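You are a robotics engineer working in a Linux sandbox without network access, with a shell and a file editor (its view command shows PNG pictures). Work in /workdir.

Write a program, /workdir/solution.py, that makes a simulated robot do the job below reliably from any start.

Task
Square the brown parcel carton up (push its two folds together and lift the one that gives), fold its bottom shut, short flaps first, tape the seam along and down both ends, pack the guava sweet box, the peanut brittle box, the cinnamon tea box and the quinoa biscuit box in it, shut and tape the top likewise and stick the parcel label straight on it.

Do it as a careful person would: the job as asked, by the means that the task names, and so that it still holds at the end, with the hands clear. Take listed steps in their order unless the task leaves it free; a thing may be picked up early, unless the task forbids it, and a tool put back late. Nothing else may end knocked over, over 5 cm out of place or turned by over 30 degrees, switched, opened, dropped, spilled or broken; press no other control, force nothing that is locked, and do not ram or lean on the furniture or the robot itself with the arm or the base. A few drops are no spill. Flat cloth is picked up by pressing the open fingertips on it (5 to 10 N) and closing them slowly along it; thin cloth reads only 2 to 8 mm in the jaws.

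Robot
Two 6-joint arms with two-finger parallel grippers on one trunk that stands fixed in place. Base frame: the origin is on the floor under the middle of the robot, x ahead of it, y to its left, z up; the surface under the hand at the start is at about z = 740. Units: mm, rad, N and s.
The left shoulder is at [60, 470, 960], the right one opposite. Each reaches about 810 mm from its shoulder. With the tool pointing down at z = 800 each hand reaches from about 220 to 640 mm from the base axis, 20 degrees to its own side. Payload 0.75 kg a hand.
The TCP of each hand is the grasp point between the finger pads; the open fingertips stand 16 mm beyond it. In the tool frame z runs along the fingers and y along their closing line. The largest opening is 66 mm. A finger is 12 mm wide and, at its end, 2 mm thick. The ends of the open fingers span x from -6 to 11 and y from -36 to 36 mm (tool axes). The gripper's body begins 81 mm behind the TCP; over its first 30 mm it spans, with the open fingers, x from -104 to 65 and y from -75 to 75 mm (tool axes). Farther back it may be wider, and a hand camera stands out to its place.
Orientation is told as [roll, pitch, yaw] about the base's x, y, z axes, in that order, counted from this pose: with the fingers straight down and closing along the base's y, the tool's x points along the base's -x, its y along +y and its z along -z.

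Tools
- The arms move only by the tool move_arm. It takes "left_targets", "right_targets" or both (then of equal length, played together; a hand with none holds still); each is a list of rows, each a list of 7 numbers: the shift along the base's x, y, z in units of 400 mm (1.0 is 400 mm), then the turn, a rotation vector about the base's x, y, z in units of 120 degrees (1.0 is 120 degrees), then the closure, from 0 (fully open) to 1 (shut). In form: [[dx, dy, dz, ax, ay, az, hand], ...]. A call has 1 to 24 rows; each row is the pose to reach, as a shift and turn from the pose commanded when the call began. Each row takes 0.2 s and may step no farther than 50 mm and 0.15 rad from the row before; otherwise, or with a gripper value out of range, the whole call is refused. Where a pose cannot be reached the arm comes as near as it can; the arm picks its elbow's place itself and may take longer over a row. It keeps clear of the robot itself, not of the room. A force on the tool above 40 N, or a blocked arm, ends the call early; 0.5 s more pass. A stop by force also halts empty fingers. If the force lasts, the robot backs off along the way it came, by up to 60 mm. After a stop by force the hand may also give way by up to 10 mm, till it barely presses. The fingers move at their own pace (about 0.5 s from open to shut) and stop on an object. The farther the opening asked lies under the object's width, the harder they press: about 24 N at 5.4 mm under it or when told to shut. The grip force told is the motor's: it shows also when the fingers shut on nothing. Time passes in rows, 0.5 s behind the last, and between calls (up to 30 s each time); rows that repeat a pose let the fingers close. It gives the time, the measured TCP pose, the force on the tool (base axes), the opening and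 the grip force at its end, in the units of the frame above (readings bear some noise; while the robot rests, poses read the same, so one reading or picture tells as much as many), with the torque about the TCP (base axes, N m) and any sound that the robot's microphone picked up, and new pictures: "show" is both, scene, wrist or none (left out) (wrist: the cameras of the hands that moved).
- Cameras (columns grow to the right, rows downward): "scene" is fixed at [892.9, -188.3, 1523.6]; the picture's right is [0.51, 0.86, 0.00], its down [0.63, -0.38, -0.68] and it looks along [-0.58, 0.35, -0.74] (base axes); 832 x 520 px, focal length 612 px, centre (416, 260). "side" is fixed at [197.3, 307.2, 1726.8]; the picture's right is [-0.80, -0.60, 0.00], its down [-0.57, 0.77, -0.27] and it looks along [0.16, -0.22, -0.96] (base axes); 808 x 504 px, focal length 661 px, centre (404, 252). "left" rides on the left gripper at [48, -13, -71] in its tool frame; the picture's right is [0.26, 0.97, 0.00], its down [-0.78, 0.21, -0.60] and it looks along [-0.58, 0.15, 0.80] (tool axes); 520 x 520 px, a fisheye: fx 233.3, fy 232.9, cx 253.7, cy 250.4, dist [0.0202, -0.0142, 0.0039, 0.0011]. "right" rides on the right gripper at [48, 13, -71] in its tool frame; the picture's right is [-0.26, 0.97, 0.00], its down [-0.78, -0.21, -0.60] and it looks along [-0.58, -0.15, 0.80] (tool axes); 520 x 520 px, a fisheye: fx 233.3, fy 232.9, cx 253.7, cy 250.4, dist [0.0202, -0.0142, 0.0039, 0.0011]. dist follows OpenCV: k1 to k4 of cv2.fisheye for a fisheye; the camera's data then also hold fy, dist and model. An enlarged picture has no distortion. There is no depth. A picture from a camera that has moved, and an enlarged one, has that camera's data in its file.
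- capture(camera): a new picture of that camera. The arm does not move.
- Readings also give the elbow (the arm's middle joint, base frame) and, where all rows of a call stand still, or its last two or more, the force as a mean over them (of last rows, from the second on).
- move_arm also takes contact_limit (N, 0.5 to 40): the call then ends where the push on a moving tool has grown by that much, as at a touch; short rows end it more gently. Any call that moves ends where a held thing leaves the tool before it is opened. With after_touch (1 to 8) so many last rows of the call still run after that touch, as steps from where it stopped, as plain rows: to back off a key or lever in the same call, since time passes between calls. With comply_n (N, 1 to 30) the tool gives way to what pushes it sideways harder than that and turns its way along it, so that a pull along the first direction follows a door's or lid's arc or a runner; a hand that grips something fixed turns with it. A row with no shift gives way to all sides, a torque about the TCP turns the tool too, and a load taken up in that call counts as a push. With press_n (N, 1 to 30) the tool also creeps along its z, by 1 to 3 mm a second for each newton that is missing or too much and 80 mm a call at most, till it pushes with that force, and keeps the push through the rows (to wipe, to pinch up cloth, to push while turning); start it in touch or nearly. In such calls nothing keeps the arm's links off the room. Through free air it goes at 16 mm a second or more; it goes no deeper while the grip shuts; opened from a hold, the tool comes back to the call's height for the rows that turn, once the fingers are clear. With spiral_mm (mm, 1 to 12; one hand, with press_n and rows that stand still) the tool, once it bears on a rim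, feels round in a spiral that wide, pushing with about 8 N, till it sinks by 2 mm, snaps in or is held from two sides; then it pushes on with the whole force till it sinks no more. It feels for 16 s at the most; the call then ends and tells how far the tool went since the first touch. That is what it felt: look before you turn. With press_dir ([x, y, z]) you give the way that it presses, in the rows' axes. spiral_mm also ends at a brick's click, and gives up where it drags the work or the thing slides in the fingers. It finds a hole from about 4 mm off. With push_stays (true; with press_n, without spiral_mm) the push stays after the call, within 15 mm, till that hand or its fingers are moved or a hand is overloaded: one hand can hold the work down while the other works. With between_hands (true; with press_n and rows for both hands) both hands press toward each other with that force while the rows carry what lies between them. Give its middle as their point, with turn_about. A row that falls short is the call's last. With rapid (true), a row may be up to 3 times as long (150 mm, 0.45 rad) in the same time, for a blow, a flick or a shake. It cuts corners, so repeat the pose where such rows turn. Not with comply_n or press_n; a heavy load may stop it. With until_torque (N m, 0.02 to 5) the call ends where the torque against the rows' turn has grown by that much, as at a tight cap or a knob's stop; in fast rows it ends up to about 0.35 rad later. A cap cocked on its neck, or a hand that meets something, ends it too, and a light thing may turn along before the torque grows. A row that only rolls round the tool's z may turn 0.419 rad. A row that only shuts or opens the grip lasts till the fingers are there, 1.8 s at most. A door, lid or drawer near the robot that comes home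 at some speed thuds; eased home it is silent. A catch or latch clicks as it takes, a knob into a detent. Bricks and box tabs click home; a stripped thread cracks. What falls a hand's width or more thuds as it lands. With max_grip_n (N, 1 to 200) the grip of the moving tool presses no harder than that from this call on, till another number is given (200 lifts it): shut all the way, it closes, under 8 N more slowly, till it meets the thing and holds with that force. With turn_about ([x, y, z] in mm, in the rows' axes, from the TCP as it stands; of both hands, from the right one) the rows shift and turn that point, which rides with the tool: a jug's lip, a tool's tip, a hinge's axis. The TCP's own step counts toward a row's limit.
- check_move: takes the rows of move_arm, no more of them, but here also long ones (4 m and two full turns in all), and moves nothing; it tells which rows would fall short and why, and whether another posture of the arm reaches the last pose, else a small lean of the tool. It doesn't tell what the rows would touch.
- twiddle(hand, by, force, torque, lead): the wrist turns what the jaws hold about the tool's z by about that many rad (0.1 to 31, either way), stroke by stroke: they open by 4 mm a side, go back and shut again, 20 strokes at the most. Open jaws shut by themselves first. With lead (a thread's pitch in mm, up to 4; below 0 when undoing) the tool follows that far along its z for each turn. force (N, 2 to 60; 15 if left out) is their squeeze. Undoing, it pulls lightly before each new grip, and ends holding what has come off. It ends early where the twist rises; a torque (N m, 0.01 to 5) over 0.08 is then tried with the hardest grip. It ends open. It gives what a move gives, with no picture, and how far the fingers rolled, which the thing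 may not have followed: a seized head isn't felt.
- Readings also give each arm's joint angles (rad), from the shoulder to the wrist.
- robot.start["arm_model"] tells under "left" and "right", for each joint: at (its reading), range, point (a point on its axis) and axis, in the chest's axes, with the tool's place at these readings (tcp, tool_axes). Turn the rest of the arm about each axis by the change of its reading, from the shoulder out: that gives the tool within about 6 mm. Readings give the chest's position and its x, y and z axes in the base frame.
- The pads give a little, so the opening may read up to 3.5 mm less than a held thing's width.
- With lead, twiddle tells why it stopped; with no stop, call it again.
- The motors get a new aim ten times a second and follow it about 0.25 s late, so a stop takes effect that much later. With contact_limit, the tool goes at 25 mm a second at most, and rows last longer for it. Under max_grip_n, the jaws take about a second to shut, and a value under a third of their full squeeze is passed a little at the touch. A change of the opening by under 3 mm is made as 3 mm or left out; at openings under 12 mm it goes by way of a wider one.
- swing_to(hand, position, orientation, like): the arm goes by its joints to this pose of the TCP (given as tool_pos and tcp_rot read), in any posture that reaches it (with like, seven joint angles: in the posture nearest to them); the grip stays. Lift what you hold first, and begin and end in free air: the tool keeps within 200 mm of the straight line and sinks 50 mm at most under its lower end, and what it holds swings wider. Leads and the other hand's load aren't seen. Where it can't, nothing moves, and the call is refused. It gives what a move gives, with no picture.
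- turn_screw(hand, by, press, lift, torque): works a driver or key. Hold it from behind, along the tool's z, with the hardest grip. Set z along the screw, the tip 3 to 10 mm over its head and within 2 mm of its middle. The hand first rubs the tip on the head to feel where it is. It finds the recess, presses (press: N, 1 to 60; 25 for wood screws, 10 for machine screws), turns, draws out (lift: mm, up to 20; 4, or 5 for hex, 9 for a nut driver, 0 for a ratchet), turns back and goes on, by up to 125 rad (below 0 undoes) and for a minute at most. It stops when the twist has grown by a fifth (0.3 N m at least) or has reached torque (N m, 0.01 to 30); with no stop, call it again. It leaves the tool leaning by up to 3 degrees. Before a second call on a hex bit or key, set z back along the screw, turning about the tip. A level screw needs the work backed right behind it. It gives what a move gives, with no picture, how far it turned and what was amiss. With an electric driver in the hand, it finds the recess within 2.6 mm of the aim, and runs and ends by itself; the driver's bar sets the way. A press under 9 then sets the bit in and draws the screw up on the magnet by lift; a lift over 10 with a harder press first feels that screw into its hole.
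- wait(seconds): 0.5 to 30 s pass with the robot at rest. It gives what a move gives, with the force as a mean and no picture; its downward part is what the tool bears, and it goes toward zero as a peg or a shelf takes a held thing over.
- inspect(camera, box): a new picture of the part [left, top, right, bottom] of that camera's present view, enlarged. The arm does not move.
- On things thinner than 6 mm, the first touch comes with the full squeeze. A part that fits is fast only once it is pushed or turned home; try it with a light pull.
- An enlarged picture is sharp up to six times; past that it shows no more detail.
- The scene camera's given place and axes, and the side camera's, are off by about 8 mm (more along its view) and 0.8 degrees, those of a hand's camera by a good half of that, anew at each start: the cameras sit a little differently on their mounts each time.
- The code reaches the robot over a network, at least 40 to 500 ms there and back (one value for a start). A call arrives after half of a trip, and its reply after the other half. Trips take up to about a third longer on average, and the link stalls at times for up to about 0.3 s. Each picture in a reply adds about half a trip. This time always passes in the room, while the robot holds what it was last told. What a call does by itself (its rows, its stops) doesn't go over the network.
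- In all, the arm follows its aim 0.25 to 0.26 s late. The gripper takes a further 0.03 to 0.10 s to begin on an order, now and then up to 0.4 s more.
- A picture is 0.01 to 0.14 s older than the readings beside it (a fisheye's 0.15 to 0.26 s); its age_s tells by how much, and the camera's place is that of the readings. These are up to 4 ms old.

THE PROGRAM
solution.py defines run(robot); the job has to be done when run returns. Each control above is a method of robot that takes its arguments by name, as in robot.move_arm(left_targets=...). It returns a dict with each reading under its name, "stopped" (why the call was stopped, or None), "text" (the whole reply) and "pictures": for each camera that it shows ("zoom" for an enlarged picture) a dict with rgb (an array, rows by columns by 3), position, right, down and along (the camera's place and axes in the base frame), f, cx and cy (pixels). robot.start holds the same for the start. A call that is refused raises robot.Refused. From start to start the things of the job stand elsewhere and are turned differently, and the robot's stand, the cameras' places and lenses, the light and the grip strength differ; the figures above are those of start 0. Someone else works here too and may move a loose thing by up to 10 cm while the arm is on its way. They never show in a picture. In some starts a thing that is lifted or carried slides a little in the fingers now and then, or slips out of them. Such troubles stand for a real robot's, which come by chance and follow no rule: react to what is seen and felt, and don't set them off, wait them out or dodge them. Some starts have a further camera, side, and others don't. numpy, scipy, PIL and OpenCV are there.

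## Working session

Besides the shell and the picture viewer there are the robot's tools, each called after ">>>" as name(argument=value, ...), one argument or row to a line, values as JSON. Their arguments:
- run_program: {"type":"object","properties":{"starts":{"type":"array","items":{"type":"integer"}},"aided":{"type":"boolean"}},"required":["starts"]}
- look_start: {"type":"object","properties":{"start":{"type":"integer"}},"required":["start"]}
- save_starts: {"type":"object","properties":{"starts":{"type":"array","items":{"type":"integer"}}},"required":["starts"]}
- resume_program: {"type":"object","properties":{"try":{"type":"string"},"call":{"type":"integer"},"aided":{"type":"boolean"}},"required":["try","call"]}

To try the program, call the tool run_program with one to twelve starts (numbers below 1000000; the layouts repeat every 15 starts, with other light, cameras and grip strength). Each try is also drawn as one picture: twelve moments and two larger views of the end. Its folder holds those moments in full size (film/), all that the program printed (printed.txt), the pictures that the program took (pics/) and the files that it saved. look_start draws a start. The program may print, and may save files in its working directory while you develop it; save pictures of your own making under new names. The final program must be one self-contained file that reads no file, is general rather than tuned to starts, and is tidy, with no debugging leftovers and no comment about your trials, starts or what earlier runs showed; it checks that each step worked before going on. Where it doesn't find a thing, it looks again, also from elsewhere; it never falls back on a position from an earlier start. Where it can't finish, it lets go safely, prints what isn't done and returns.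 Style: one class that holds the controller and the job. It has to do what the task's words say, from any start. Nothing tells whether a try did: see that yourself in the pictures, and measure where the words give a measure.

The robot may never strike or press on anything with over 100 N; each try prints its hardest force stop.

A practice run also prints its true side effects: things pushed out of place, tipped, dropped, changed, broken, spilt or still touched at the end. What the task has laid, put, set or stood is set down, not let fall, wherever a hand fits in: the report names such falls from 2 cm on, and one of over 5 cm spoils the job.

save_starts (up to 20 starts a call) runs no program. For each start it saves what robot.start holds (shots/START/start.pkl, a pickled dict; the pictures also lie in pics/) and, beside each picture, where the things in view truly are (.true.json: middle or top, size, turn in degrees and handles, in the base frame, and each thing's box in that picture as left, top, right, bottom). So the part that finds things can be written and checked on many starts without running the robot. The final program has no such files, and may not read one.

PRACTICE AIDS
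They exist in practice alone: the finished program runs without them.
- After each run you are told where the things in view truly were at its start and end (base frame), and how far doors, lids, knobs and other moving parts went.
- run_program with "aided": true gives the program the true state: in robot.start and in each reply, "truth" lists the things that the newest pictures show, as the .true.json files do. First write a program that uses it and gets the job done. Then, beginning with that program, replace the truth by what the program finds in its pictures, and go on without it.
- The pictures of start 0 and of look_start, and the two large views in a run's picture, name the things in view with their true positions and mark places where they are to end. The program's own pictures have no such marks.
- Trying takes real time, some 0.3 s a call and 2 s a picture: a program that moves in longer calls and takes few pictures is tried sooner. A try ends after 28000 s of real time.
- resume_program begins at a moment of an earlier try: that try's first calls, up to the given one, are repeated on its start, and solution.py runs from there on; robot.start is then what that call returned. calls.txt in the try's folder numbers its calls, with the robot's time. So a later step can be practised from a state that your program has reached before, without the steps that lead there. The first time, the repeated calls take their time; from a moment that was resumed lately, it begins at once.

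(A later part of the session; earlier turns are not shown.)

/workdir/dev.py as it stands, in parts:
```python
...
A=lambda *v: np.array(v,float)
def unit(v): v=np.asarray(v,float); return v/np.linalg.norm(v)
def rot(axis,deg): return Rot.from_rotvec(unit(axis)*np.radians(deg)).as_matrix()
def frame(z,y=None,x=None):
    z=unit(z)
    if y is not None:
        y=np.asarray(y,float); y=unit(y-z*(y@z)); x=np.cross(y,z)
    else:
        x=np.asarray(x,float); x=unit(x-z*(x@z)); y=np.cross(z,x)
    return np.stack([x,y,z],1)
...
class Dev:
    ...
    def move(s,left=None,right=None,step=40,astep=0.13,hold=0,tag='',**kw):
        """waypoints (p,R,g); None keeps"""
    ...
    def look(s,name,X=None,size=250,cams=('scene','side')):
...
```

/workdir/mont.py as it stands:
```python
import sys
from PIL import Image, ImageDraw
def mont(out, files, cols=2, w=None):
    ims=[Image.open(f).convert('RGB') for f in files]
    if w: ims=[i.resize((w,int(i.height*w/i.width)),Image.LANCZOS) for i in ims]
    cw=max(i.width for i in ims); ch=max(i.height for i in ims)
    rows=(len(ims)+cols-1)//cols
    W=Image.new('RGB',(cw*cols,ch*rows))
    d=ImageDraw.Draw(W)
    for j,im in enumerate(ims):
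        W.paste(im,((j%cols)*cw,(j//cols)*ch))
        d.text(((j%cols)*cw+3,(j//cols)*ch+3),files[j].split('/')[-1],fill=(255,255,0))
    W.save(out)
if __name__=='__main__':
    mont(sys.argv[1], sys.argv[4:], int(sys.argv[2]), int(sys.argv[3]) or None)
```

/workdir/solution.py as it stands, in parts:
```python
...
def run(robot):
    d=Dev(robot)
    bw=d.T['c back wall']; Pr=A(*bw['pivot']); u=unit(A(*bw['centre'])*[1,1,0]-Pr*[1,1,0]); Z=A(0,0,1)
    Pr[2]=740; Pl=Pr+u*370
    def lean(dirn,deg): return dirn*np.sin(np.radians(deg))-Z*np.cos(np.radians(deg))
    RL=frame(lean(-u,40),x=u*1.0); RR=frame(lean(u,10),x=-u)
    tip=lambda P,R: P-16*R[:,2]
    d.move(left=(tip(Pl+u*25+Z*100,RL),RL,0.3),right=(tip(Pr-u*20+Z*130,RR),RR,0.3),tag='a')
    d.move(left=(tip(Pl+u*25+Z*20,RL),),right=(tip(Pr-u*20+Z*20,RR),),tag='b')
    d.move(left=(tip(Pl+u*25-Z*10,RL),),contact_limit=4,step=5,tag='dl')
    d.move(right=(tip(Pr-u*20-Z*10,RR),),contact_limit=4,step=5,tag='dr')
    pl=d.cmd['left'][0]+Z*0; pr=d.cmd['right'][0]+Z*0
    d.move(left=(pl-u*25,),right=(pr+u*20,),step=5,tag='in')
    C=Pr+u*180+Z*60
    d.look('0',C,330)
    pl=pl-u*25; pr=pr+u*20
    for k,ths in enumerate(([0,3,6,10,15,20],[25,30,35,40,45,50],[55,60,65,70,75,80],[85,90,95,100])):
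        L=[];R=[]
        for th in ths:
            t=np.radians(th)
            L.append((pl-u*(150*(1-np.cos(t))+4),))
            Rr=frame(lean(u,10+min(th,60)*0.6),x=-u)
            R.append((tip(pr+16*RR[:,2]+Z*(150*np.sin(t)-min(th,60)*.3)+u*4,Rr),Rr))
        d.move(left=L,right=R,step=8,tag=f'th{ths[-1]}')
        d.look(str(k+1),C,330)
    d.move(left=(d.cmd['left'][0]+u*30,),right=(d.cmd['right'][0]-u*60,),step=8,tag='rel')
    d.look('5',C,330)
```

>>> run_program(
  starts=[11],
  aided=true,
)

```text
start 11: the program ran to its end; ended at 31 s after 22 calls; force stops 0; side effects: parcel goods was pushed out of place; picture: runs/005_start11/film.png
truly, at the start (base frame, mm): brown parcel carton middle [372.0, 294.0, 742.0], turned -88.0 degrees; guava sweet box middle [328.0, -54.0, 768.0], turned -89.0 degrees; brown parcel carton inside top [328.0, 292.0, 818.0], turned -88.0 degrees; peanut brittle box middle [331.0, -166.0, 766.0], turned -89.0 degrees; cinnamon tea box middle [414.0, -52.0, 769.0], turned -89.0 degrees; quinoa biscuit box middle [417.0, -164.0, 767.0], turned -89.0 degrees; parcel label middle [533.0, -31.0, 815.0], turned -110.0 degrees; brown parcel carton left top flap middle [456.0, 332.0, 748.0], turned to 0.0 degrees (shut 90.0, open 0.0); brown parcel carton left wall middle [371.0, 329.0, 748.0], turned to 2.0 degrees (shut 90.0, open 0.0); brown parcel carton front top flap middle [461.0, 297.0, 742.0], turned to 0.0 degrees (shut 90.0, open 0.0); goods board middle [373.0, -109.0, 744.0], turned -89.0 degrees; brown parcel carton left bottom flap middle [286.0, 326.0, 748.0], turned to 0.0 degrees (shut 90.0, open 0.0); brown parcel carton back bottom flap middle [289.0, 141.0, 751.0], turned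 to 0.0 degrees (shut 90.0, open 0.0); brown parcel carton front bottom flap middle [283.0, 291.0, 742.0], turned to 0.0 degrees (shut 90.0, open 0.0); brown parcel carton back wall middle [378.0, 144.0, 751.0], turned to 178.0 degrees (shut 90.0, open 0.0); brown parcel carton back top flap middle [466.0, 147.0, 751.0], turned to 0.0 degrees (shut 90.0, open 0.0)
truly, at the end (base frame, mm): brown parcel carton middle [371.0, 129.0, 742.0], turned -92.0 degrees; guava sweet box middle [316.0, -183.0, 768.0], turned -92.0 degrees; brown parcel carton inside top [327.0, 130.0, 818.0], turned -92.0 degrees; peanut brittle box middle [312.0, -295.0, 766.0], turned -92.0 degrees; cinnamon tea box middle [402.0, -186.0, 769.0], turned -92.0 degrees; quinoa biscuit box middle [398.0, -298.0, 767.0], turned -92.0 degrees; parcel label middle [533.0, -31.0, 815.0], turned -110.0 degrees; brown parcel carton left wall middle [373.0, 164.0, 748.0], turned to 2.0 degrees (shut 90.0, open 0.0); brown parcel carton left bottom flap middle [288.0, 167.0, 748.0], turned to 0.0 degrees (shut 90.0, open 0.0); brown parcel carton left top flap middle [458.0, 161.0, 748.0], turned to 0.0 degrees (shut 90.0, open 0.0); brown parcel carton back wall middle [366.0, -21.0, 751.0], turned to 178.0 degrees (shut 90.0, open 0.0); brown parcel carton back top flap middle [455.0, -24.0, 751.0], turned to 0.1 degrees (shut 90.0, open 0.0); brown parcel carton front bottom flap middle [283.0, 132.0, 742.0], turned to 0.0 degrees (shut 90.0, open 0.0); brown parcel carton front top flap middle [460.0, 126.0, 742.0], turned to 0.0 degrees (shut 90.0, open 0.0); brown parcel carton back bottom flap middle [277.0, -18.0, 751.0], turned to 0.0 degrees (shut 90.0, open 0.0); label feeder middle [557.0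, -40.0, 777.0], turned -110.0 degrees
truly, parts that move: brown parcel carton left top flap turns from 90 (shut) to 0 (open) degrees: 0 at the start, 0 to 0 on the way, 0 at the end; brown parcel carton left wall turns from 90 (shut) to 0 (open) degrees: 2 at the start, 2 to 2 on the way, 2 at the end; brown parcel carton front top flap turns from 90 (shut) to 0 (open) degrees: 0 at the start, 0 to 0 on the way, 0 at the end; brown parcel carton left bottom flap turns from 90 (shut) to 0 (open) degrees: 0 at the start, 0 to 0 on the way, 0 at the end; brown parcel carton back bottom flap turns from 90 (shut) to 0 (open) degrees: 0 at the start, 0 to 0 on the way, 0 at the end; brown parcel carton front bottom flap turns from 90 (shut) to 0 (open) degrees: 0 at the start, 0 to 0 on the way, 0 at the end; brown parcel carton back wall turns from 90 (shut) to 0 (open) degrees: 178 at the start, 178 to 178 on the way, 178 at the end; brown parcel carton back top flap turns from 90 (shut) to 0 (open) degrees: 0 at the start, 0 to 0.1 on the way, 0.1 at the end
pped in row 6 (right hand): the force on the tool changed by as much as was asked; the commanded pose now lies on the row's line, as far along as the tool got
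in t=10.4 real=10 |l [367.2 421.1 759.2] e=[1.8 9.5 0. ] er=[ 0.  -0.   1.4] F=[-0.9  7.5  7.1] w=45.1 |r [381.1  25.7 770.3] e=[ 0.3 -3.7  4.4] er=[-0.2  0.2 -0.1] F=[-5.1 -8.   1.1] w=45.9
0 back_bottom=0 back_top=0 back_wall=178 front_bottom=0 front_top=0 left_bottom=0 left_top=0 left_wall=2 {'c': ([372.0, 294.0, 742.0], -88.0, 0), 'c inside': ([328.0, 292.0, 818.0], -88.0, None)}
th20 t=14.1 real=15 |l [369.1 402.5 759.5] e=[3.4 3.9 0.3] er=[ 0.1 -0.2  0.3] F=[3.3 2.9 1.8] w=45.9 |r [377.7  27.6 800.6] e=[-3.  -2.6 -9.7] er=[-1.6  1.   0. ] F=[ 6.8  7.6 -2.4] w=45.9
1 back_bottom=0 back_top=0 back_wall=178 front_bottom=0 front_top=0 left_bottom=0 left_top=0 left_wall=2 {'c': ([372.0, 282.0, 742.0], -88.0, 0), 'c inside': ([328.0, 281.0, 818.0], -88.0, None)}
th50 t=18.4 real=23 |l [373.1 367.8 760.1] e=[ 6.1 13.8  0.9] er=[ 0.3 -0.4  1.5] F=[2.  9.8 7. ] w=46.2 |r [378.5  25.3 854.7] e=[-2.4 -0.6 -7.6] er=[-1.5  0.8  0.3] F=[ 5.2  6.2 -2.1] w=45.9
2 back_bottom=0 back_top=0 back_wall=178 front_bottom=0 front_top=0 left_bottom=0 left_top=0 left_wall=2 {'c': ([374.0, 249.0, 742.0], -89.0, 0), 'c inside': ([330.0, 249.0, 818.0], -89.0, None)}
th80 t=22.6 real=33 |l [373.9 295.4 762.7] e=[ 5.  11.7  3.5] er=[ 0.3 -0.1  1.5] F=[-2.2  6.   9.4] w=45.9 |r [377.7  22.5 878.5] e=[ -3.2  -2.2 -12.5] er=[-1.9  1.3 -0.1] F=[-0.2  0.3 -3.5] w=45.9
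3 back_bottom=0 back_top=0 back_wall=178 front_bottom=0 front_top=0 left_bottom=0 left_top=0 left_wall=2 {'c': ([370.0, 178.0, 742.0], -91.0, 0), 'c inside': ([325.0, 179.0, 818.0], -91.0, None)}
th100 t=26.1 real=40 |l [377.  245.6 762.5] e=[ 6.7 14.   3.3] er=[ 0.3 -0.   1.9] F=[-3.8 10.3 12.6] w=46.2 |r [378.4  23.  882.2] e=[-2.5 -1.7 -8.8] er=[-1.7  1.1 -0. ] F=[ 1.7  3.5 -2.6] w=45.9
4 back_bottom=0 back_top=0 back_wall=178 front_bottom=0 front_top=0 left_bottom=0 left_top=0 left_wall=2 {'c': ([372.0, 129.0, 742.0], -92.0, 0), 'c inside': ([327.0, 131.0, 818.0], -92.0, None)}
rel t=29.6 real=47 |l [372.1 261.2 759.3] e=[ 2.6 -0.4  0.1] er=[ 0.5 -0.2  0.1] F=[ 2.5 -1.3 -0.3] w=45.9 |r [381.8 -34.8 886.3] e=[-0.7  0.5 -4.7] er=[-1.3  0.8 -0.1] F=[ 5.5  4.8 -2.9] w=45.9
5 back_bottom=0 back_top=0 back_wall=178 front_bottom=0 front_top=0 left_bottom=0 left_top=0 left_wall=2 {'c': ([371.0, 129.0, 742.0], -92.0, 0), 'c inside': ([327.0, 130.0, 818.0], -92.0, None)}
```

```bash
cd /workdir; python3 - <<'EOF'
s=open('solution.py').read()
s=s.replace("""    d.move(left=(tip(Pl+u*25-Z*10,RL),),contact_limit=4,step=5,tag='dl')
    d.move(right=(tip(Pr-u*20-Z*10,RR),),contact_limit=4,step=5,tag='dr')
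""","""    for z in (10,5,0,-5):
        d.move(left=(tip(Pl+u*25+Z*z,RL),),right=(tip(Pr-u*20+Z*z,RR),),step=5,hold=2,tag='dl')
""")
s=s.replace("    d.look('0',C,330)\n","    d.look('0',C,330,cams=('side','right'))\n").replace("d.look(str(k+1),C,330)","d.look(str(k+1),C,330,cams=('side',))").replace("d.look('5',C,330)","d.look('5',C,330,cams=('side',))")
s=s.replace("(150*(1-np.cos(t))+4)","(150*(1-np.cos(t))+14)").replace("*.3)+u*4","*.3)+u*8")
open('solution.py','w').write(s)
EOF
```

```text
(no output)
```

>>> run_program(
  starts=[11],
  aided=true,
)

```text
start 11: the program ran to its end; ended at 30 s after 19 calls; force stops 4, the hardest at 52 N; side effects: parcel goods was pushed out of place; picture: runs/006_start11/film.png
truly, at the start (base frame, mm): brown parcel carton middle [372.0, 294.0, 742.0], turned -88.0 degrees; guava sweet box middle [328.0, -54.0, 768.0], turned -89.0 degrees; brown parcel carton inside top [328.0, 292.0, 818.0], turned -88.0 degrees; peanut brittle box middle [331.0, -166.0, 766.0], turned -89.0 degrees; cinnamon tea box middle [414.0, -52.0, 769.0], turned -89.0 degrees; quinoa biscuit box middle [417.0, -164.0, 767.0], turned -89.0 degrees; parcel label middle [533.0, -31.0, 815.0], turned -110.0 degrees; brown parcel carton left top flap middle [456.0, 332.0, 748.0], turned to 0.0 degrees (shut 90.0, open 0.0); brown parcel carton left wall middle [371.0, 329.0, 748.0], turned to 2.0 degrees (shut 90.0, open 0.0); brown parcel carton front top flap middle [461.0, 297.0, 742.0], turned to 0.0 degrees (shut 90.0, open 0.0); goods board middle [373.0, -109.0, 744.0], turned -89.0 degrees; brown parcel carton left bottom flap middle [286.0, 326.0, 748.0], turned to 0.0 degrees (shut 90.0, open 0.0);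 brown parcel carton back bottom flap middle [289.0, 141.0, 751.0], turned to 0.0 degrees (shut 90.0, open 0.0); brown parcel carton front bottom flap middle [283.0, 291.0, 742.0], turned to 0.0 degrees (shut 90.0, open 0.0); brown parcel carton back wall middle [378.0, 144.0, 751.0], turned to 178.0 degrees (shut 90.0, open 0.0); brown parcel carton back top flap middle [466.0, 147.0, 751.0], turned to 0.0 degrees (shut 90.0, open 0.0)
truly, at the end (base frame, mm): brown parcel carton middle [378.0, 112.0, 742.0], turned -94.0 degrees; guava sweet box middle [295.0, -196.0, 768.0], turned -95.0 degrees; brown parcel carton inside top [333.0, 116.0, 818.0], turned -94.0 degrees; peanut brittle box middle [287.0, -308.0, 766.0], turned -94.0 degrees; cinnamon tea box middle [381.0, -203.0, 769.0], turned -94.0 degrees; quinoa biscuit box middle [372.0, -314.0, 767.0], turned -94.0 degrees; parcel label middle [533.0, -31.0, 815.0], turned -110.0 degrees; brown parcel carton left wall middle [380.0, 148.0, 748.0], turned to 2.0 degrees (shut 90.0, open 0.0); brown parcel carton back wall middle [366.0, -37.0, 751.0], turned to 178.0 degrees (shut 90.0, open 0.0); brown parcel carton left bottom flap middle [296.0, 154.0, 748.0], turned to 0.0 degrees (shut 90.0, open 0.0); brown parcel carton left top flap middle [465.0, 141.0, 748.0], turned to 0.0 degrees (shut 90.0, open 0.0); brown parcel carton back top flap middle [455.0, -44.0, 751.0], turned to -0.0 degrees (shut 90.0, open 0.0); brown parcel carton back bottom flap middle [278.0, -30.0, 751.0], turned to 0.0 degrees (shut 90.0, open 0.0); brown parcel carton front bottom flap middle [289.0, 119.0, 742.0], turned to 0.0 degrees (shut 90.0, open 0.0); brown parcel carton front top flap middle [466.0, 106.0, 742.0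], turned to 0.0 degrees (shut 90.0, open 0.0); label feeder middle [557.0, -40.0, 777.0], turned -110.0 degrees
truly, parts that move: brown parcel carton left top flap turns from 90 (shut) to 0 (open) degrees: 0 at the start, 0 to 0 on the way, 0 at the end; brown parcel carton left wall turns from 90 (shut) to 0 (open) degrees: 2 at the start, 2 to 2.1 on the way, 2 at the end; brown parcel carton front top flap turns from 90 (shut) to 0 (open) degrees: 0 at the start, 0 to 0 on the way, 0 at the end; brown parcel carton left bottom flap turns from 90 (shut) to 0 (open) degrees: 0 at the start, 0 to 0 on the way, 0 at the end; brown parcel carton back bottom flap turns from 90 (shut) to 0 (open) degrees: 0 at the start, 0 to 0 on the way, 0 at the end; brown parcel carton front bottom flap turns from 90 (shut) to 0 (open) degrees: 0 at the start, 0 to 0 on the way, 0 at the end; brown parcel carton back wall turns from 90 (shut) to 0 (open) degrees: 178 at the start, 178 to 178 on the way, 178 at the end; brown parcel carton back top flap turns from 90 (shut) to 0 (open) degrees: 0 at the start, 0 to 0 on the way, -0 at the end
 756.6] e=[  3.7  -2.  -38.5] er=[-11.7   0.4  -0.4] F=[5.  8.4 2.3] w=45.9 STOP stopped in row 6 (left hand): the force on the tool passed its limit at 52 N (the readings are from after the stop); the commanded pose is now the measured one
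1 back_bottom=0 back_top=0 back_wall=178 front_bottom=0 front_top=0 left_bottom=0 left_top=0 left_wall=2 right_bottom=-0 right_wall=2 {'c': ([372.0, 296.0, 742.0], -88.0, 0), 'c inside': ([328.0, 295.0, 818.0], -88.0, None)}
th50 t=17.6 real=19 |l [376.5 428.9 758.2] e=[ 4.  82.3 10.9] er=[ 0.2 -0.7  4.1] F=[-17.2  17.4  28.6] w=42.3 |r [381.9  30.4 777.4] e=[  0.8  -1.3 -69.8] er=[-22.4   0.3  -0.2] F=[-3.8 -6.7  1. ] w=45.9 STOP stopped in row 6 (left hand): the force on the tool passed its limit at 48 N (the readings are from after the stop); the commanded pose is now the measured one
2 back_bottom=0 back_top=0 back_wall=178 front_bottom=0 front_top=0 left_bottom=0 left_top=0 left_wall=2 right_bottom=-0 right_wall=2 {'c': ([372.0, 296.0, 742.0], -88.0, 0), 'c inside': ([328.0, 295.0, 818.0], -88.0, None)}
th80 t=21.5 real=24 |l [388.3 371.3 759.2] e=[14.3 82.3 11.9] er=[-0.3 -1.9  3.4] F=[-3.3 -0.3  1.5] w=45.9 |r [379.2  31.1 835.1] e=[ -1.9   0.6 -37.9] er=[-6.   0.5  0.2] F=[-4.1 -5.1  1.4] w=45.9 STOP stopped in row 13 (left hand): the force on the tool passed its limit at 52 N (the readings are from after the stop); the commanded pose is now the measured one
3 back_bottom=0 back_top=-0 back_wall=178 front_bottom=0 front_top=0 left_bottom=-0 left_top=0 left_wall=2 right_bottom=-0 right_wall=2 {'c': ([382.0, 246.0, 742.0], -89.0, 0), 'c inside': ([337.0, 244.0, 818.0], -89.0, None)}
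th100 t=26.8 real=33 |l [394.3 240.3 758.9] e=[18.5 16.1 11.6] er=[-0.8 -1.2  3.2] F=[-4.9 14.9 24.2] w=45.4 |r [378.3  34.4 864.6] e=[ -2.8   3.9 -11.2] er=[-0.7  0.5  0.2] F=[ 4.5  4.4 -1.7] w=45.9
4 back_bottom=0 back_top=-0 back_wall=178 front_bottom=0 front_top=0 left_bottom=0 left_top=0 left_wall=2 right_bottom=-0 right_wall=2 {'c': ([378.0, 113.0, 742.0], -94.0, 0), 'c inside': ([333.0, 116.0, 819.0], -94.0, None)}
rel t=29.7 real=38 |l [387.1 244.8 757.7] e=[12.1 -9.4 10.4] er=[-1.4 -1.   1.1] F=[ 8.8 -8.4  7. ] w=45.1 |r [381.4 -25.1 866.7] e=[-1.3  4.4 -9.1] er=[-0.5  0.5  0.1] F=[ 4.4  4.5 -2.7] w=45.9
5 back_bottom=0 back_top=-0 back_wall=178 front_bottom=0 front_top=0 left_bottom=0 left_top=0 left_wall=2 right_bottom=-0 right_wall=2 {'c': ([378.0, 112.0, 742.0], -94.0, 0), 'c inside': ([333.0, 116.0, 818.0], -94.0, None)}
```

```bash
cd /workdir; R=runs/006_start11; cut -c1-330 $R/printed.txt | head -10; python3 mont.py v/a.png 2 0 $R/0_side.png $R/0_right.png $R/1_side.png $R/2_side.png; cat $R/calls.txt | head -12
```

```text
a t=3.3 real=2 |l [366.5 436.8 856.4] e=[-3.5 -2.3  4.1] er=[-0.8  1.  -0.1] F=[-4.1 -1.2  0.8] w=45.9 |r [378.3   5.3 887.6] e=[-3.3 -5.9  1.8] er=[-0.9  1.8  0.1] F=[-5.1 -6.9  0.5] w=45.9
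b t=4.6 real=3 |l [368.1 437.7 778.1] e=[-1.9 -1.4  5.8] er=[-1.1  0.7 -0.6] F=[ 0.3 -0.6  2. ] w=45.9 |r [380.2   6.7 782.5] e=[-1.4 -4.5  6.7] er=[-0.2  1.5  0. ] F=[0.1 0.8 2.1] w=45.9
dl t=6.1 real=4 |l [366.8 437.  767.2] e=[-3.2 -2.1  4.9] er=[-1.2  0.8 -0.4] F=[-2.4 -0.6  2. ] w=45.9 |r [379.5   7.5 770.2] e=[-2.1 -3.7  4.4] er=[-0.1  1.7 -0.1] F=[-0.4 -1.7  2.3] w=45.9
dl t=7.4 real=6 |l [365.9 436.7 762.2] e=[-4.1 -2.4  4.9] er=[-1.2  0.9 -0.3] F=[-1.8 -1.1  1.7] w=45.9 |r [379.2   8.3 766.9] e=[-2.4 -2.9  6.1] er=[ 0.   1.7 -0. ] F=[-1.   0.2  3.4] w=45.9
dl t=8.8 real=8 |l [365.4 437.  758.9] e=[-4.6 -2.1  6.6] er=[-1.3  0.7 -0.7] F=[-5.6 -0.6  9.4] w=45.4 |r [379.1   9.  765.6] e=[-2.5 -2.2  9.8] er=[ 0.2  1.6 -0.2] F=[-3.9 -6.1  8.8] w=45.6
dl t=10.1 real=9 |l [366.2 437.5 758.2] e=[-3.8 -1.6 10.9] er=[-1.8 -0.1 -1. ] F=[-10.5   1.2  22.8] w=44.2 |r [380.1   9.2 765.2] e=[-1.5 -2.  14.4] er=[ 0.3  1.5 -0.3] F=[-5.2 -7.4 13.2] w=45.1
in t=12.5 real=12 |l [366.1 435.9 758.9] e=[-4.5 21.8 11.6] er=[-1.6  0.7  1.6] F=[-4.1  1.9  5.5] w=44.8 |r [386.5  20.2 756.8] e=[  5.4 -11.    6. ] er=[-0.3  1.7 -1.4] F=[3.  4.8 4.8] w=45.4 STOP stopped in row 6 (left hand): the force on the tool passed its limit at 42 N (the readings are from after the stop); the commanded 
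0 back_bottom=0 back_top=0 back_wall=178 front_bottom=0 front_top=0 left_bottom=0 left_top=0 left_wall=2 right_bottom=-0 right_wall=2 {'c': ([372.0, 294.0, 742.0], -88.0, 0), 'c inside': ([328.0, 292.0, 818.0], -88.0, None)}
th20 t=15.2 real=16 |l [370.8 431.8 759. ] e=[-0.5 40.7 11.7] er=[-0.4 -0.4  2.8] F=[-4.3  1.6  6.1] w=44.8 |r [384.6  34.  756.6] e=[  3.7  -2.  -38.5] er=[-11.7   0.4  -0.4] F=[5.  8.4 2.3] w=45.9 STOP stopped in row 6 (left hand): the force on the tool passed its limit at 52 N (the readings are from after the stop); the comma
1 back_bottom=0 back_top=0 back_wall=178 front_bottom=0 front_top=0 left_bottom=0 left_top=0 left_wall=2 right_bottom=-0 right_wall=2 {'c': ([372.0, 296.0, 742.0], -88.0, 0), 'c inside': ([328.0, 295.0, 818.0], -88.0, None)}
1 3.3 s move_arm
2 4.6 s move_arm
3 6.1 s move_arm
4 7.4 s move_arm
5 8.8 s move_arm
6 10.1 s move_arm
7 12.5 s move_arm
8 12.7 s inspect
9 13.2 s capture
10 15.2 s move_arm
11 15.4 s inspect
12 17.6 s move_arm
```

View /workdir/v/a.png

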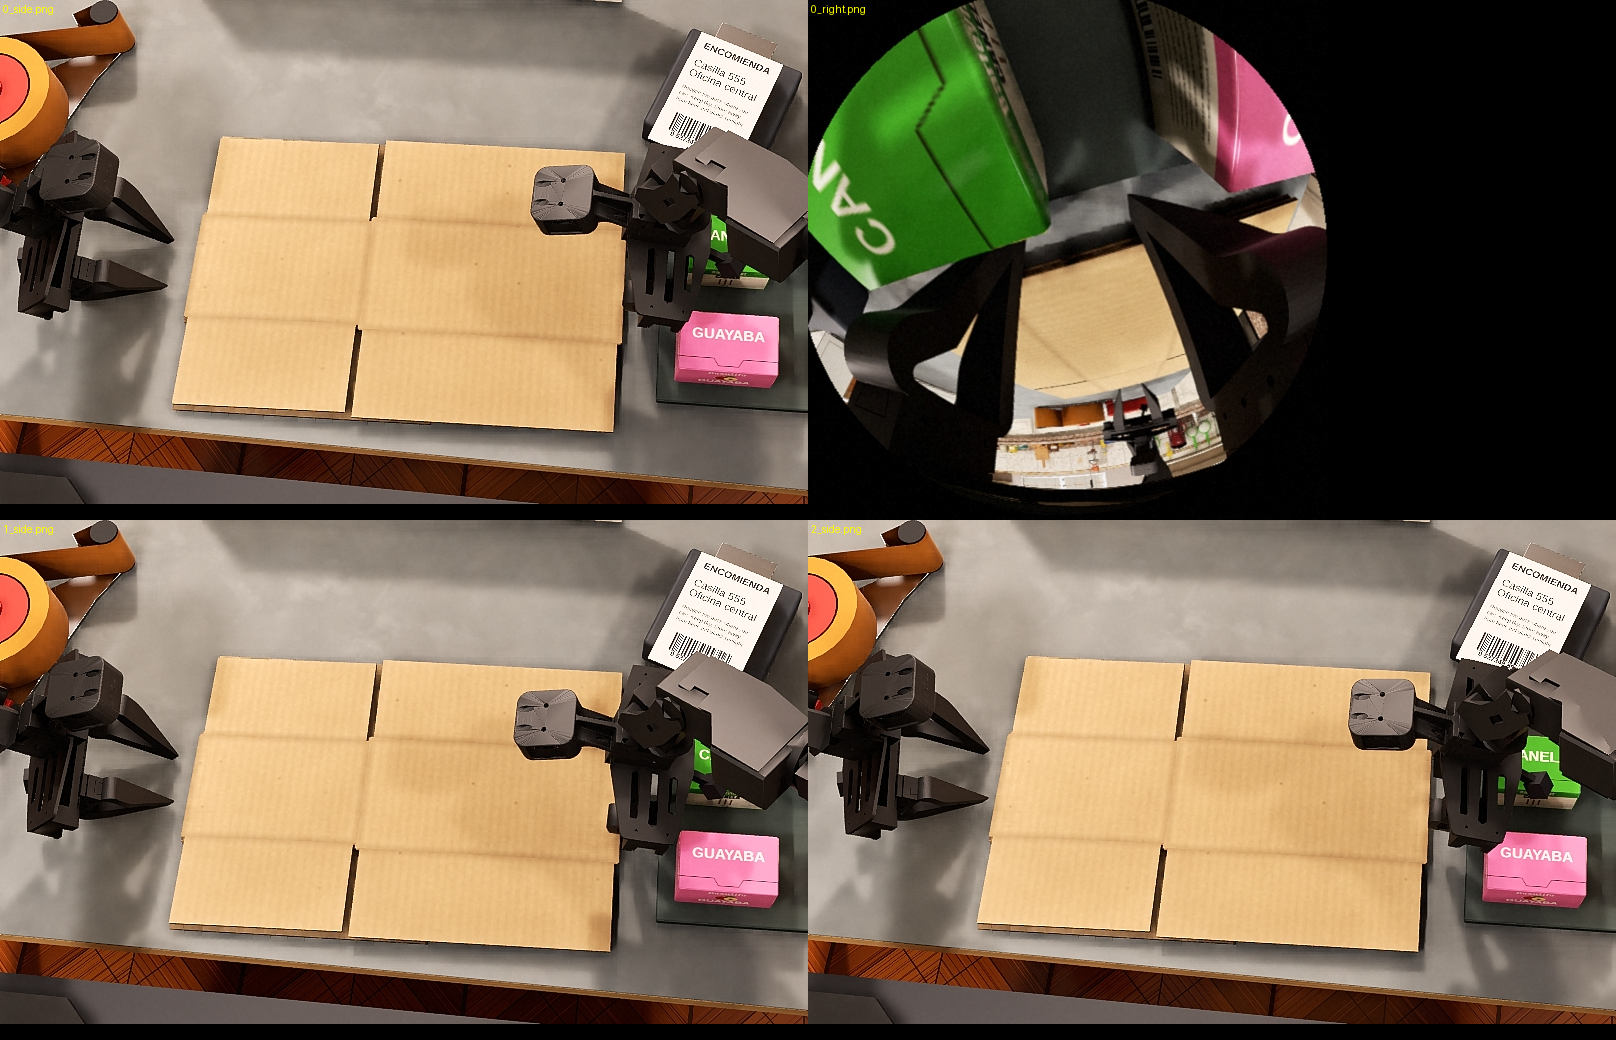

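```bash
cd /workdir; cat > solution.py <<'EOF'
import sys; sys.path.insert(0,'/workdir')
from dev import *
def run(robot):
    d=Dev(robot)
    bw=d.T['c back wall']; Pr=A(*bw['pivot']); u=unit(A(*bw['centre'])*[1,1,0]-Pr*[1,1,0]); Z=A(0,0,1)
    Pr[2]=740; Pl=Pr+u*370
    def lean(dirn,deg): return dirn*np.sin(np.radians(deg))-Z*np.cos(np.radians(deg))
    RL=frame(lean(-u,0),x=u*1.0); RR=frame(lean(u,8),x=-u)
    tip=lambda P,R: P-16*R[:,2]
    d.move(left=(tip(Pl+u*15+Z*100,RL),RL,0.3),right=(tip(Pr-u*8+Z*130,RR),RR,0.3))
    d.move(left=(tip(Pl+u*15+Z*20,RL),),right=(tip(Pr-u*6+Z*20,RR),),tag='b')
    d.move(left=(tip(Pl+u*15-Z*4,RL),),right=(tip(Pr-u*6-Z*7,RR),),step=5,tag='dl')
    pl=d.cmd['left'][0]+Z*1; pr=d.cmd['right'][0]+Z*0
    d.move(left=(pl-u*35,),step=5,tag='in')
    C=Pr+u*180+Z*60
    d.look('0',C,330,cams=('side',))
    pl=pl-u*35
    for k,ths in enumerate(([0,3,6,10,15,20],[25,30,35,40,45,50],[55,60,65,70,75,80],[85,90,95,100])):
        L=[];R=[]
        for th in ths:
            t=np.radians(th)
            Rl=frame(lean(-u,max(0,th-20)*0.6),x=u)
            L.append((tip(pl+16*RL[:,2]-u*(150*(1-np.cos(t)))+Z*min(12,max(0,th-20)*.5),Rl),Rl))
            Rr=frame(lean(u,8+min(th,60)*0.6),x=-u)
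            R.append((tip(pr+16*RR[:,2]+Z*(150*np.sin(t)-min(th,60)*.2)+u*min(8,th*.4),Rr),Rr))
        d.move(left=L,right=R,step=8,tag=f'th{ths[-1]}')
        d.look(str(k+1),C,330,cams=('side',))
        if d.T['c left wall']['now']<5: return
    d.move(left=(d.cmd['left'][0]+u*30,),right=(d.cmd['right'][0]-u*60,),step=8,tag='rel')
    d.look('5',C,330,cams=('side',))
EOF
```

```text
(no output)
```

>>> run_program(
  starts=[11],
  aided=true,
)

```text
start 11: the program ran to its end; ended at 13 s after 7 calls; force stops 0; side effects: parcel right is still touched; parcel back is still touched; parcel left is still touched; picture: runs/007_start11/film.png
truly, at the start (base frame, mm): brown parcel carton middle [372.0, 294.0, 742.0], turned -88.0 degrees; guava sweet box middle [328.0, -54.0, 768.0], turned -89.0 degrees; brown parcel carton inside top [328.0, 292.0, 818.0], turned -88.0 degrees; peanut brittle box middle [331.0, -166.0, 766.0], turned -89.0 degrees; cinnamon tea box middle [414.0, -52.0, 769.0], turned -89.0 degrees; quinoa biscuit box middle [417.0, -164.0, 767.0], turned -89.0 degrees; parcel label middle [533.0, -31.0, 815.0], turned -110.0 degrees; brown parcel carton left top flap middle [456.0, 332.0, 748.0], turned to 0.0 degrees (shut 90.0, open 0.0); brown parcel carton left wall middle [371.0, 329.0, 748.0], turned to 2.0 degrees (shut 90.0, open 0.0); brown parcel carton front top flap middle [461.0, 297.0, 742.0], turned to 0.0 degrees (shut 90.0, open 0.0); goods board middle [373.0, -109.0, 744.0], turned -89.0 degrees; brown parcel carton left bottom flap middle [286.0, 326.0, 748.0], turned to 0.0 degrees (shut 90.0, open 0.0); brown parcel carton back bottom flap middle [289.0, 141.0, 751.0], turned to 0.0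 degrees (shut 90.0, open 0.0); brown parcel carton front bottom flap middle [283.0, 291.0, 742.0], turned to 0.0 degrees (shut 90.0, open 0.0); brown parcel carton back wall middle [378.0, 144.0, 751.0], turned to 178.0 degrees (shut 90.0, open 0.0); brown parcel carton back top flap middle [466.0, 147.0, 751.0], turned to 0.0 degrees (shut 90.0, open 0.0)
truly, at the end (base frame, mm): brown parcel carton middle [375.0, 276.0, 747.0], turned -87.0 degrees; guava sweet box middle [328.0, -54.0, 768.0], turned -89.0 degrees; brown parcel carton inside top [330.0, 276.0, 823.0], turned -87.0 degrees; peanut brittle box middle [331.0, -166.0, 766.0], turned -89.0 degrees; cinnamon tea box middle [414.0, -52.0, 769.0], turned -89.0 degrees; quinoa biscuit box middle [417.0, -164.0, 767.0], turned -89.0 degrees; parcel label middle [533.0, -31.0, 815.0], turned -110.0 degrees; brown parcel carton left wall middle [373.0, 311.0, 752.0], turned to 2.0 degrees (shut 90.0, open 0.0); brown parcel carton right wall middle [385.0, 91.0, 757.0], turned to 2.0 degrees (shut 90.0, open 0.0); brown parcel carton left bottom flap middle [288.0, 306.0, 752.0], turned to 0.0 degrees (shut 90.0, open 0.0); brown parcel carton left top flap middle [458.0, 315.0, 752.0], turned to 0.0 degrees (shut 90.0, open 0.0); brown parcel carton back wall middle [383.0, 126.0, 762.0], turned to 178.0 degrees (shut 90.0, open 0.0); brown parcel carton right bottom flap middle [300.0, 86.0, 757.0], turned to -0.0 degrees (shut 90.0, open 0.0); brown parcel carton right top flap middle [470.0, 96.0, 757.0], turned to -0.0 degrees (shut 90.0, open 0.0); goods board middle [373.0, -109.0, 744.0], turned -89.0 degrees; brown parcel carton front bottom flap middle [286.0, 271.0, 747.0], turned to 0.0 degrees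 (shut 90.0, open 0.0)
truly, parts that move: brown parcel carton left top flap turns from 90 (shut) to 0 (open) degrees: 0 at the start, 0 to 0 on the way, 0 at the end; brown parcel carton left wall turns from 90 (shut) to 0 (open) degrees: 2 at the start, 2 to 2 on the way, 2 at the end; brown parcel carton front top flap turns from 90 (shut) to 0 (open) degrees: 0 at the start, 0 to 0 on the way, 0 at the end; brown parcel carton left bottom flap turns from 90 (shut) to 0 (open) degrees: 0 at the start, 0 to 0 on the way, 0 at the end; brown parcel carton back bottom flap turns from 90 (shut) to 0 (open) degrees: 0 at the start, 0 to 0 on the way, 0 at the end; brown parcel carton front bottom flap turns from 90 (shut) to 0 (open) degrees: 0 at the start, 0 to 0 on the way, 0 at the end; brown parcel carton back wall turns from 90 (shut) to 0 (open) degrees: 178 at the start, 178 to 178 on the way, 178 at the end; brown parcel carton back top flap turns from 90 (shut) to 0 (open) degrees: 0 at the start, 0 to 0 on the way, 0 at the end
b t=4.8 real=3 |l [371.  419.2 782.2] e=[0.5 0.3 6.2] er=[-0.7  0.5  0. ] F=[ 1.8 -0.7  2.1] w=45.9 |r [380.6  21.4 781.9] e=[-0.6 -4.4  6.1] er=[-0.1  1.8 -0.2] F=[0.4 1.3 1.9] w=45.9
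dl t=6.7 real=5 |l [370.5 419.1 758.2] e=[-0.   0.2  6.2] er=[-0.7  0.5  0.1] F=[ 0.2 -0.3  1.8] w=45.9 |r [380.4  22.  756.7] e=[-0.8 -3.8  7.9] er=[-0.1  1.7 -0.2] F=[-1.5 -4.4  7.1] w=45.6
in t=9.0 real=8 |l [366.9 397.6 756.6] e=[-4.6 13.7  3.6] er=[-0.3  1.3 -0.1] F=[-5.1  8.6  5.2] w=46.2
0 back_bottom=0 back_top=0 back_wall=178 front_bottom=0 front_top=0 left_bottom=0 left_top=0 left_wall=2 {'c': ([373.0, 284.0, 742.0], -87.0, 0), 'c inside': ([328.0, 282.0, 818.0], -87.0, None)}
th20 t=12.2 real=13 |l [368.2 389.1 756.6] e=[-3.5 14.3  3.6] er=[-0.3  1.2  0. ] F=[-5.4  9.6  5.1] w=46.2 |r [387.1  11.9 775.6] e=[  6.  -18.6 -19.7] er=[-3.   2.3  0.1] F=[ 7.7  2.6 -3.7] w=45.9
1 back_bottom=0 back_top=0 back_wall=178 front_bottom=0 front_top=0 left_bottom=0 left_top=0 left_wall=2 {'c': ([375.0, 276.0, 747.0], -87.0, 3), 'c inside': ([330.0, 276.0, 823.0], -87.0, None)}
```

```bash
cd /workdir; cat > solution.py <<'EOF'
import sys; sys.path.insert(0,'/workdir')
from dev import *
def run(robot):
    d=Dev(robot); d.g={'left':.3,'right':.3}
    u=unit([-.035,1,0]); Z=A(0,0,1); C=A(375,210,800)
    pl=d.cmd['left'][0]; pr=d.cmd['right'][0]
    for k in range(1,7):
        d.move(left=(pl-u*6*k,),right=(pr+u*(8*k),),step=4,tag=f'k{k}')
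        d.look(str(k),C,330,cams=('side',))
        if d.last['stopped'] or d.T['c left wall']['now']>15: break
EOF
```

```text
(no output)
```

>>> resume_program(
  try="007_start11",
  call=4,
  aided=true,
)

```text
start 11: the program ran to its end; ended at 15 s after 7 calls; force stops 1, the hardest at 40 N; side effects: parcel back is still touched; picture: runs/008_start11/film.png
truly, at the start (base frame, mm): brown parcel carton middle [372.0, 294.0, 742.0], turned -88.0 degrees; guava sweet box middle [328.0, -54.0, 768.0], turned -89.0 degrees; brown parcel carton inside top [328.0, 292.0, 818.0], turned -88.0 degrees; peanut brittle box middle [331.0, -166.0, 766.0], turned -89.0 degrees; cinnamon tea box middle [414.0, -52.0, 769.0], turned -89.0 degrees; quinoa biscuit box middle [417.0, -164.0, 767.0], turned -89.0 degrees; parcel label middle [533.0, -31.0, 815.0], turned -110.0 degrees; brown parcel carton left top flap middle [456.0, 332.0, 748.0], turned to 0.0 degrees (shut 90.0, open 0.0); brown parcel carton left wall middle [371.0, 329.0, 748.0], turned to 2.0 degrees (shut 90.0, open 0.0); brown parcel carton front top flap middle [461.0, 297.0, 742.0], turned to 0.0 degrees (shut 90.0, open 0.0); goods board middle [373.0, -109.0, 744.0], turned -89.0 degrees; brown parcel carton left bottom flap middle [286.0, 326.0, 748.0], turned to 0.0 degrees (shut 90.0, open 0.0); brown parcel carton back bottom flap middle [289.0, 141.0, 751.0], turned to 0.0 degrees (shut 90.0, open 0.0); brown parcel carton front bottom flap middle [283.0, 291.0, 742.0], turned to 0.0 degrees (shut 90.0, open 0.0); brown parcel carton back wall middle [378.0, 144.0, 751.0], turned to 178.0 degrees (shut 90.0, open 0.0); brown parcel carton back top flap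 middle [466.0, 147.0, 751.0], turned to 0.0 degrees (shut 90.0, open 0.0)
truly, at the end (base frame, mm): brown parcel carton middle [377.0, 285.0, 742.0], turned -86.0 degrees; guava sweet box middle [328.0, -54.0, 768.0], turned -89.0 degrees; brown parcel carton inside top [332.0, 282.0, 819.0], turned -86.0 degrees; peanut brittle box middle [331.0, -166.0, 766.0], turned -89.0 degrees; cinnamon tea box middle [414.0, -52.0, 769.0], turned -89.0 degrees; quinoa biscuit box middle [417.0, -164.0, 767.0], turned -89.0 degrees; parcel label middle [533.0, -31.0, 815.0], turned -110.0 degrees; brown parcel carton left wall middle [374.0, 320.0, 748.0], turned to 2.0 degrees (shut 90.0, open 0.0); brown parcel carton right wall middle [389.0, 100.0, 744.0], turned to 2.0 degrees (shut 90.0, open 0.0); brown parcel carton right bottom flap middle [305.0, 94.0, 744.0], turned to -0.0 degrees (shut 90.0, open 0.0); brown parcel carton left bottom flap middle [289.0, 314.0, 748.0], turned to 0.0 degrees (shut 90.0, open 0.0); brown parcel carton back wall middle [387.0, 135.0, 751.0], turned to 178.0 degrees (shut 90.0, open 0.0); brown parcel carton left top flap middle [459.0, 326.0, 748.0], turned to 0.0 degrees (shut 90.0, open 0.0); brown parcel carton right top flap middle [474.0, 106.0, 744.0], turned to -0.0 degrees (shut 90.0, open 0.0); goods board middle [373.0, -109.0, 744.0], turned -89.0 degrees; brown parcel carton back bottom flap middle [298.0, 129.0, 751.0], turned to 0.0 degrees (shut 90.0, open 0.0)
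truly, parts that move: brown parcel carton left top flap turns from 90 (shut) to 0 (open) degrees: 0 at the start, 0 to 0 on the way, 0 at the end; brown parcel carton left wall turns from 90 (shut) to 0 (open) degrees: 2 at the start, 2 to 2 on the way, 2 at the end; brown parcel carton front top flap turns from 90 (shut) to 0 (open) degrees: 0 at the start, 0 to 0 on the way, 0 at the end; brown parcel carton left bottom flap turns from 90 (shut) to 0 (open) degrees: 0 at the start, 0 to 0 on the way, 0 at the end; brown parcel carton back bottom flap turns from 90 (shut) to 0 (open) degrees: 0 at the start, 0 to 0 on the way, 0 at the end; brown parcel carton front bottom flap turns from 90 (shut) to 0 (open) degrees: 0 at the start, 0 to 0 on the way, 0 at the end; brown parcel carton back wall turns from 90 (shut) to 0 (open) degrees: 178 at the start, 178 to 178 on the way, 178 at the end; brown parcel carton back top flap turns from 90 (shut) to 0 (open) degrees: 0 at the start, 0 to 0 on the way, 0 at the end
k1 t=10.2 real=2 |l [367.3 397.5 756.4] e=[ 0.3  6.  -0.1] er=[ 0.3  0.1 -0. ] F=[-7.  12.7  7.7] w=45.9 |r [382.   22.  756.1] e=[ 1.5 -7.7 -0.3] er=[-1.   0.5  0.2] F=[-12.2 -18.8  15. ] w=44.8
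1 back_bottom=0 back_top=0 back_wall=178 front_bottom=0 front_top=0 left_bottom=0 left_top=0 left_wall=2 {'c': ([373.0, 284.0, 742.0], -87.0, 0), 'c inside': ([329.0, 282.0, 818.0], -87.0, None)}
k2 t=12.2 real=6 |l [367.8 397.4 756.2] e=[ 0.6 11.9 -0.3] er=[ 0.6  0.3 -0.2] F=[-9.1 17.7 10.7] w=45.4 |r [386.1  23.1 755.6] e=[  5.9 -14.6  -0.8] er=[-1.9  0.5  0.5] F=[-14.  -27.4  17.4] w=44.0
2 back_bottom=0 back_top=0 back_wall=178 front_bottom=0 front_top=0 left_bottom=0 left_top=0 left_wall=2 {'c': ([375.0, 285.0, 742.0], -87.0, 0), 'c inside': ([330.0, 282.0, 819.0], -87.0, None)}
k3 t=14.1 real=10 |l [368.2 397.5 756.5] e=[ 0.8 18.   0. ] er=[0.8 0.5 0.3] F=[-2.1  0.8  5.3] w=45.4 |r [390.3  23.3 756.1] e=[ 10.3 -22.4  -0.3] er=[-2.2  0.4  1.1] F=[0.7 1.5 4.5] w=45.1 STOP stopped in row 3 (right hand): the force on the tool passed its limit at 40 N (the readings are from after the stop); the commanded pose is now the measured one
3 back_bottom=0 back_top=0 back_wall=178 front_bottom=0 front_top=0 left_bottom=0 left_top=0 left_wall=2 {'c': ([377.0, 285.0, 742.0], -86.0, 0), 'c inside': ([332.0, 282.0, 819.0], -86.0, None)}
```

```bash
cd /workdir; cat > kin.py <<'EOF'
import numpy as np
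from scipy.spatial.transform import Rotation as Rot
R0=np.diag([-1.,1.,-1.])
LU=np.hypot(300,60); AO=np.arctan2(60,300); LF=300.; LT=199.8
LIM=np.array([[-3.054,3.054],[-1.815,1.2217],[0.035,3.1067],[-3.054,3.054],[-1.8326,2.199],[-3.054,3.054]])
def Rx(a): c,s=np.cos(a),np.sin(a); return np.array([[1,0,0],[0,c,-s],[0,s,c]])
def Ry(a): c,s=np.cos(a),np.sin(a); return np.array([[c,0,s],[0,1,0],[-s,0,c]])
def Rz(a): c,s=np.cos(a),np.sin(a); return np.array([[c,-s,0],[s,c,0],[0,0,1]])
TOOL=Ry(np.pi/2)
def sg(h): return -1. if h=='left' else 1.
def q6(a): a=np.asarray(a,float); return a[[0,1,3,4,5,6]]
def chain(h,q):
    s=sg(h); P=[];Ax=[]
    p=np.array([60.,-470*s,960.]); R=Rz(s*q[0]); P.append(p); Ax.append(np.array([0,0,s]))
    P.append(p); Ax.append(R[:,1]); R=R@Ry(q[1]); p=p+R@np.array([60,0,300.])
    P.append(p); Ax.append(R[:,1]); R=R@Ry(q[2]-np.pi/2); p=p+R[:,0]*LF
    P.append(p); Ax.append(s*R[:,0]); R=R@Rx(s*q[3])
    P.append(p); Ax.append(R[:,1]); R=R@Ry(q[4])
    P.append(p); Ax.append(s*R[:,0]); R=R@Rx(s*q[5])
    return np.array(P),np.array(Ax),p+R[:,0]*LT,R@TOOL
def fk(h,q): return chain(h,q)[2:]
def jac(h,q):
    P,Ax,p,R=chain(h,q)
    return np.vstack([np.cross(Ax,p-P).T,Ax.T])
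def ik(h,p,R,near=None):
    s=sg(h); w=p-R[:,2]*LT-np.array([60.,-470*s,960.])
    a=np.arctan2(w[1],w[0]); r=np.hypot(w[0],w[1]); D=np.linalg.norm(w)
    if D>LU+LF-0.5 or D<60: return None
    el=np.arctan2(r,w[2]); b=np.arccos((LU**2+D**2-LF**2)/(2*LU*D)); c=np.arccos((LU**2+LF**2-D**2)/(2*LU*LF))
    q1=el-b-AO; q2=np.pi-c+AO
    M=(Rz(a)@Ry(q1+q2-np.pi/2)).T@R@TOOL.T
    best=None
    for f in (1,-1):
        q4=f*np.arccos(np.clip(M[0,0],-1,1)); q3=np.arctan2(f*M[1,0],-f*M[2,0]); q5=np.arctan2(f*M[0,1],f*M[0,2])
        q=np.array([s*a,q1,q2,s*q3,q4,s*q5])
        if near is not None: q[[3,5]]+=2*np.pi*np.round((near-q)[[3,5]]/(2*np.pi))
        cost=np.abs(q-near).sum() if near is not None else abs(q[3])
        if best is None or cost<best[0]: best=(cost,q)
    return best[1]
def inlim(q,m=0.0): return q is not None and np.all(q>LIM[:,0]+m) and np.all(q<LIM[:,1]-m)
if __name__=='__main__':
    import pickle
    for i in (0,1,5):
        S=pickle.load(open(f'shots/{i}/start.pkl','rb'))
        for h in('left','right'):
            m=S['arm_model'][h]; q=q6(m['at']); p,R=fk(h,q)
            print(np.round(p-[0,0,960]-m['tcp'],2),np.round(np.abs(R.T-np.array(m['tool_axes'])).max(),4),np.round(ik(h,p,R)-q,5))
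    p,R=fk('left',q6([-0.157, 0.553, 0.0, 1.899, 0.307, 0.757, -1.962])); print(p,Rot.from_matrix(R@R0.T).as_euler('xyz'))
EOF
python3 kin.py
cat > solution.py <<'EOF'
import sys; sys.path.insert(0,'/workdir')
from dev import *
from kin import *
def run(robot):
    d=Dev(robot); rng=np.random.default_rng(1); log=[]
    Z=A(0,0,1)
    d.move(left=(A(380,420,1000),R0,0),right=(A(330,-330,1000),R0,0))
    for c in('scene','side'):
        r=robot.capture(camera=c); log.append(('fixed',c,r))
    for i in range(30):
        W={}
        for h in H:
            while True:
                s=1 if h=='left' else -1
                p=A(rng.uniform(280,500),rng.uniform(170,520) if h=='left' else rng.uniform(-330,-90),rng.uniform(900,1020))
                t=np.radians(rng.uniform(0,45 if i>8 else 0.1)); a=rng.uniform(-np.pi/2,np.pi/2)
                R=Rot.from_rotvec(t*A(np.sin(a),-np.cos(a),0)).as_matrix()@rot(Z,rng.uniform(-100,100))@R0
                q=ik(h,p,R)
                if inlim(q,.2) and q[4]>.3 and abs(q[3])<1.2: break
            W[h]=(p,R,0)
        r=d.move(left=W['left'],right=W['right'],hold=1)
        log.append(('move',dict(d.cmd),r))
        if r['stopped']: print(r['stopped'])
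        for h in H: log.append(('hand',h,robot.capture(camera=h)))
    pickle.dump((robot.start,log),open('log.pkl','wb'))
EOF
```

```text
[ 0.4  -0.12 -0.12] 0.0008 [-0. -0. -0.  0.  0. -0.]
[ 0.12  0.35 -0.23] 0.0008 [ 0. -0. -0. -0.  0.  0.]
[ 0.38 -0.14  0.02] 0.0007 [ 0.  0. -0.  0.  0.  0.]
[ 0.29 -0.12 -0.13] 0.0008 [-0.  0. -0.  0.  0. -0.]
[ 0.36 -0.24  0.09] 0.0008 [ 0. -0.  0.  0. -0.  0.]
[ 0.06  0.3  -0.29] 0.0008 [ 0. -0.  0. -0. -0.  0.]
[452.66299753 490.17798757 757.05503837] [-0.00915296 -0.21328244 -1.57296135]
```

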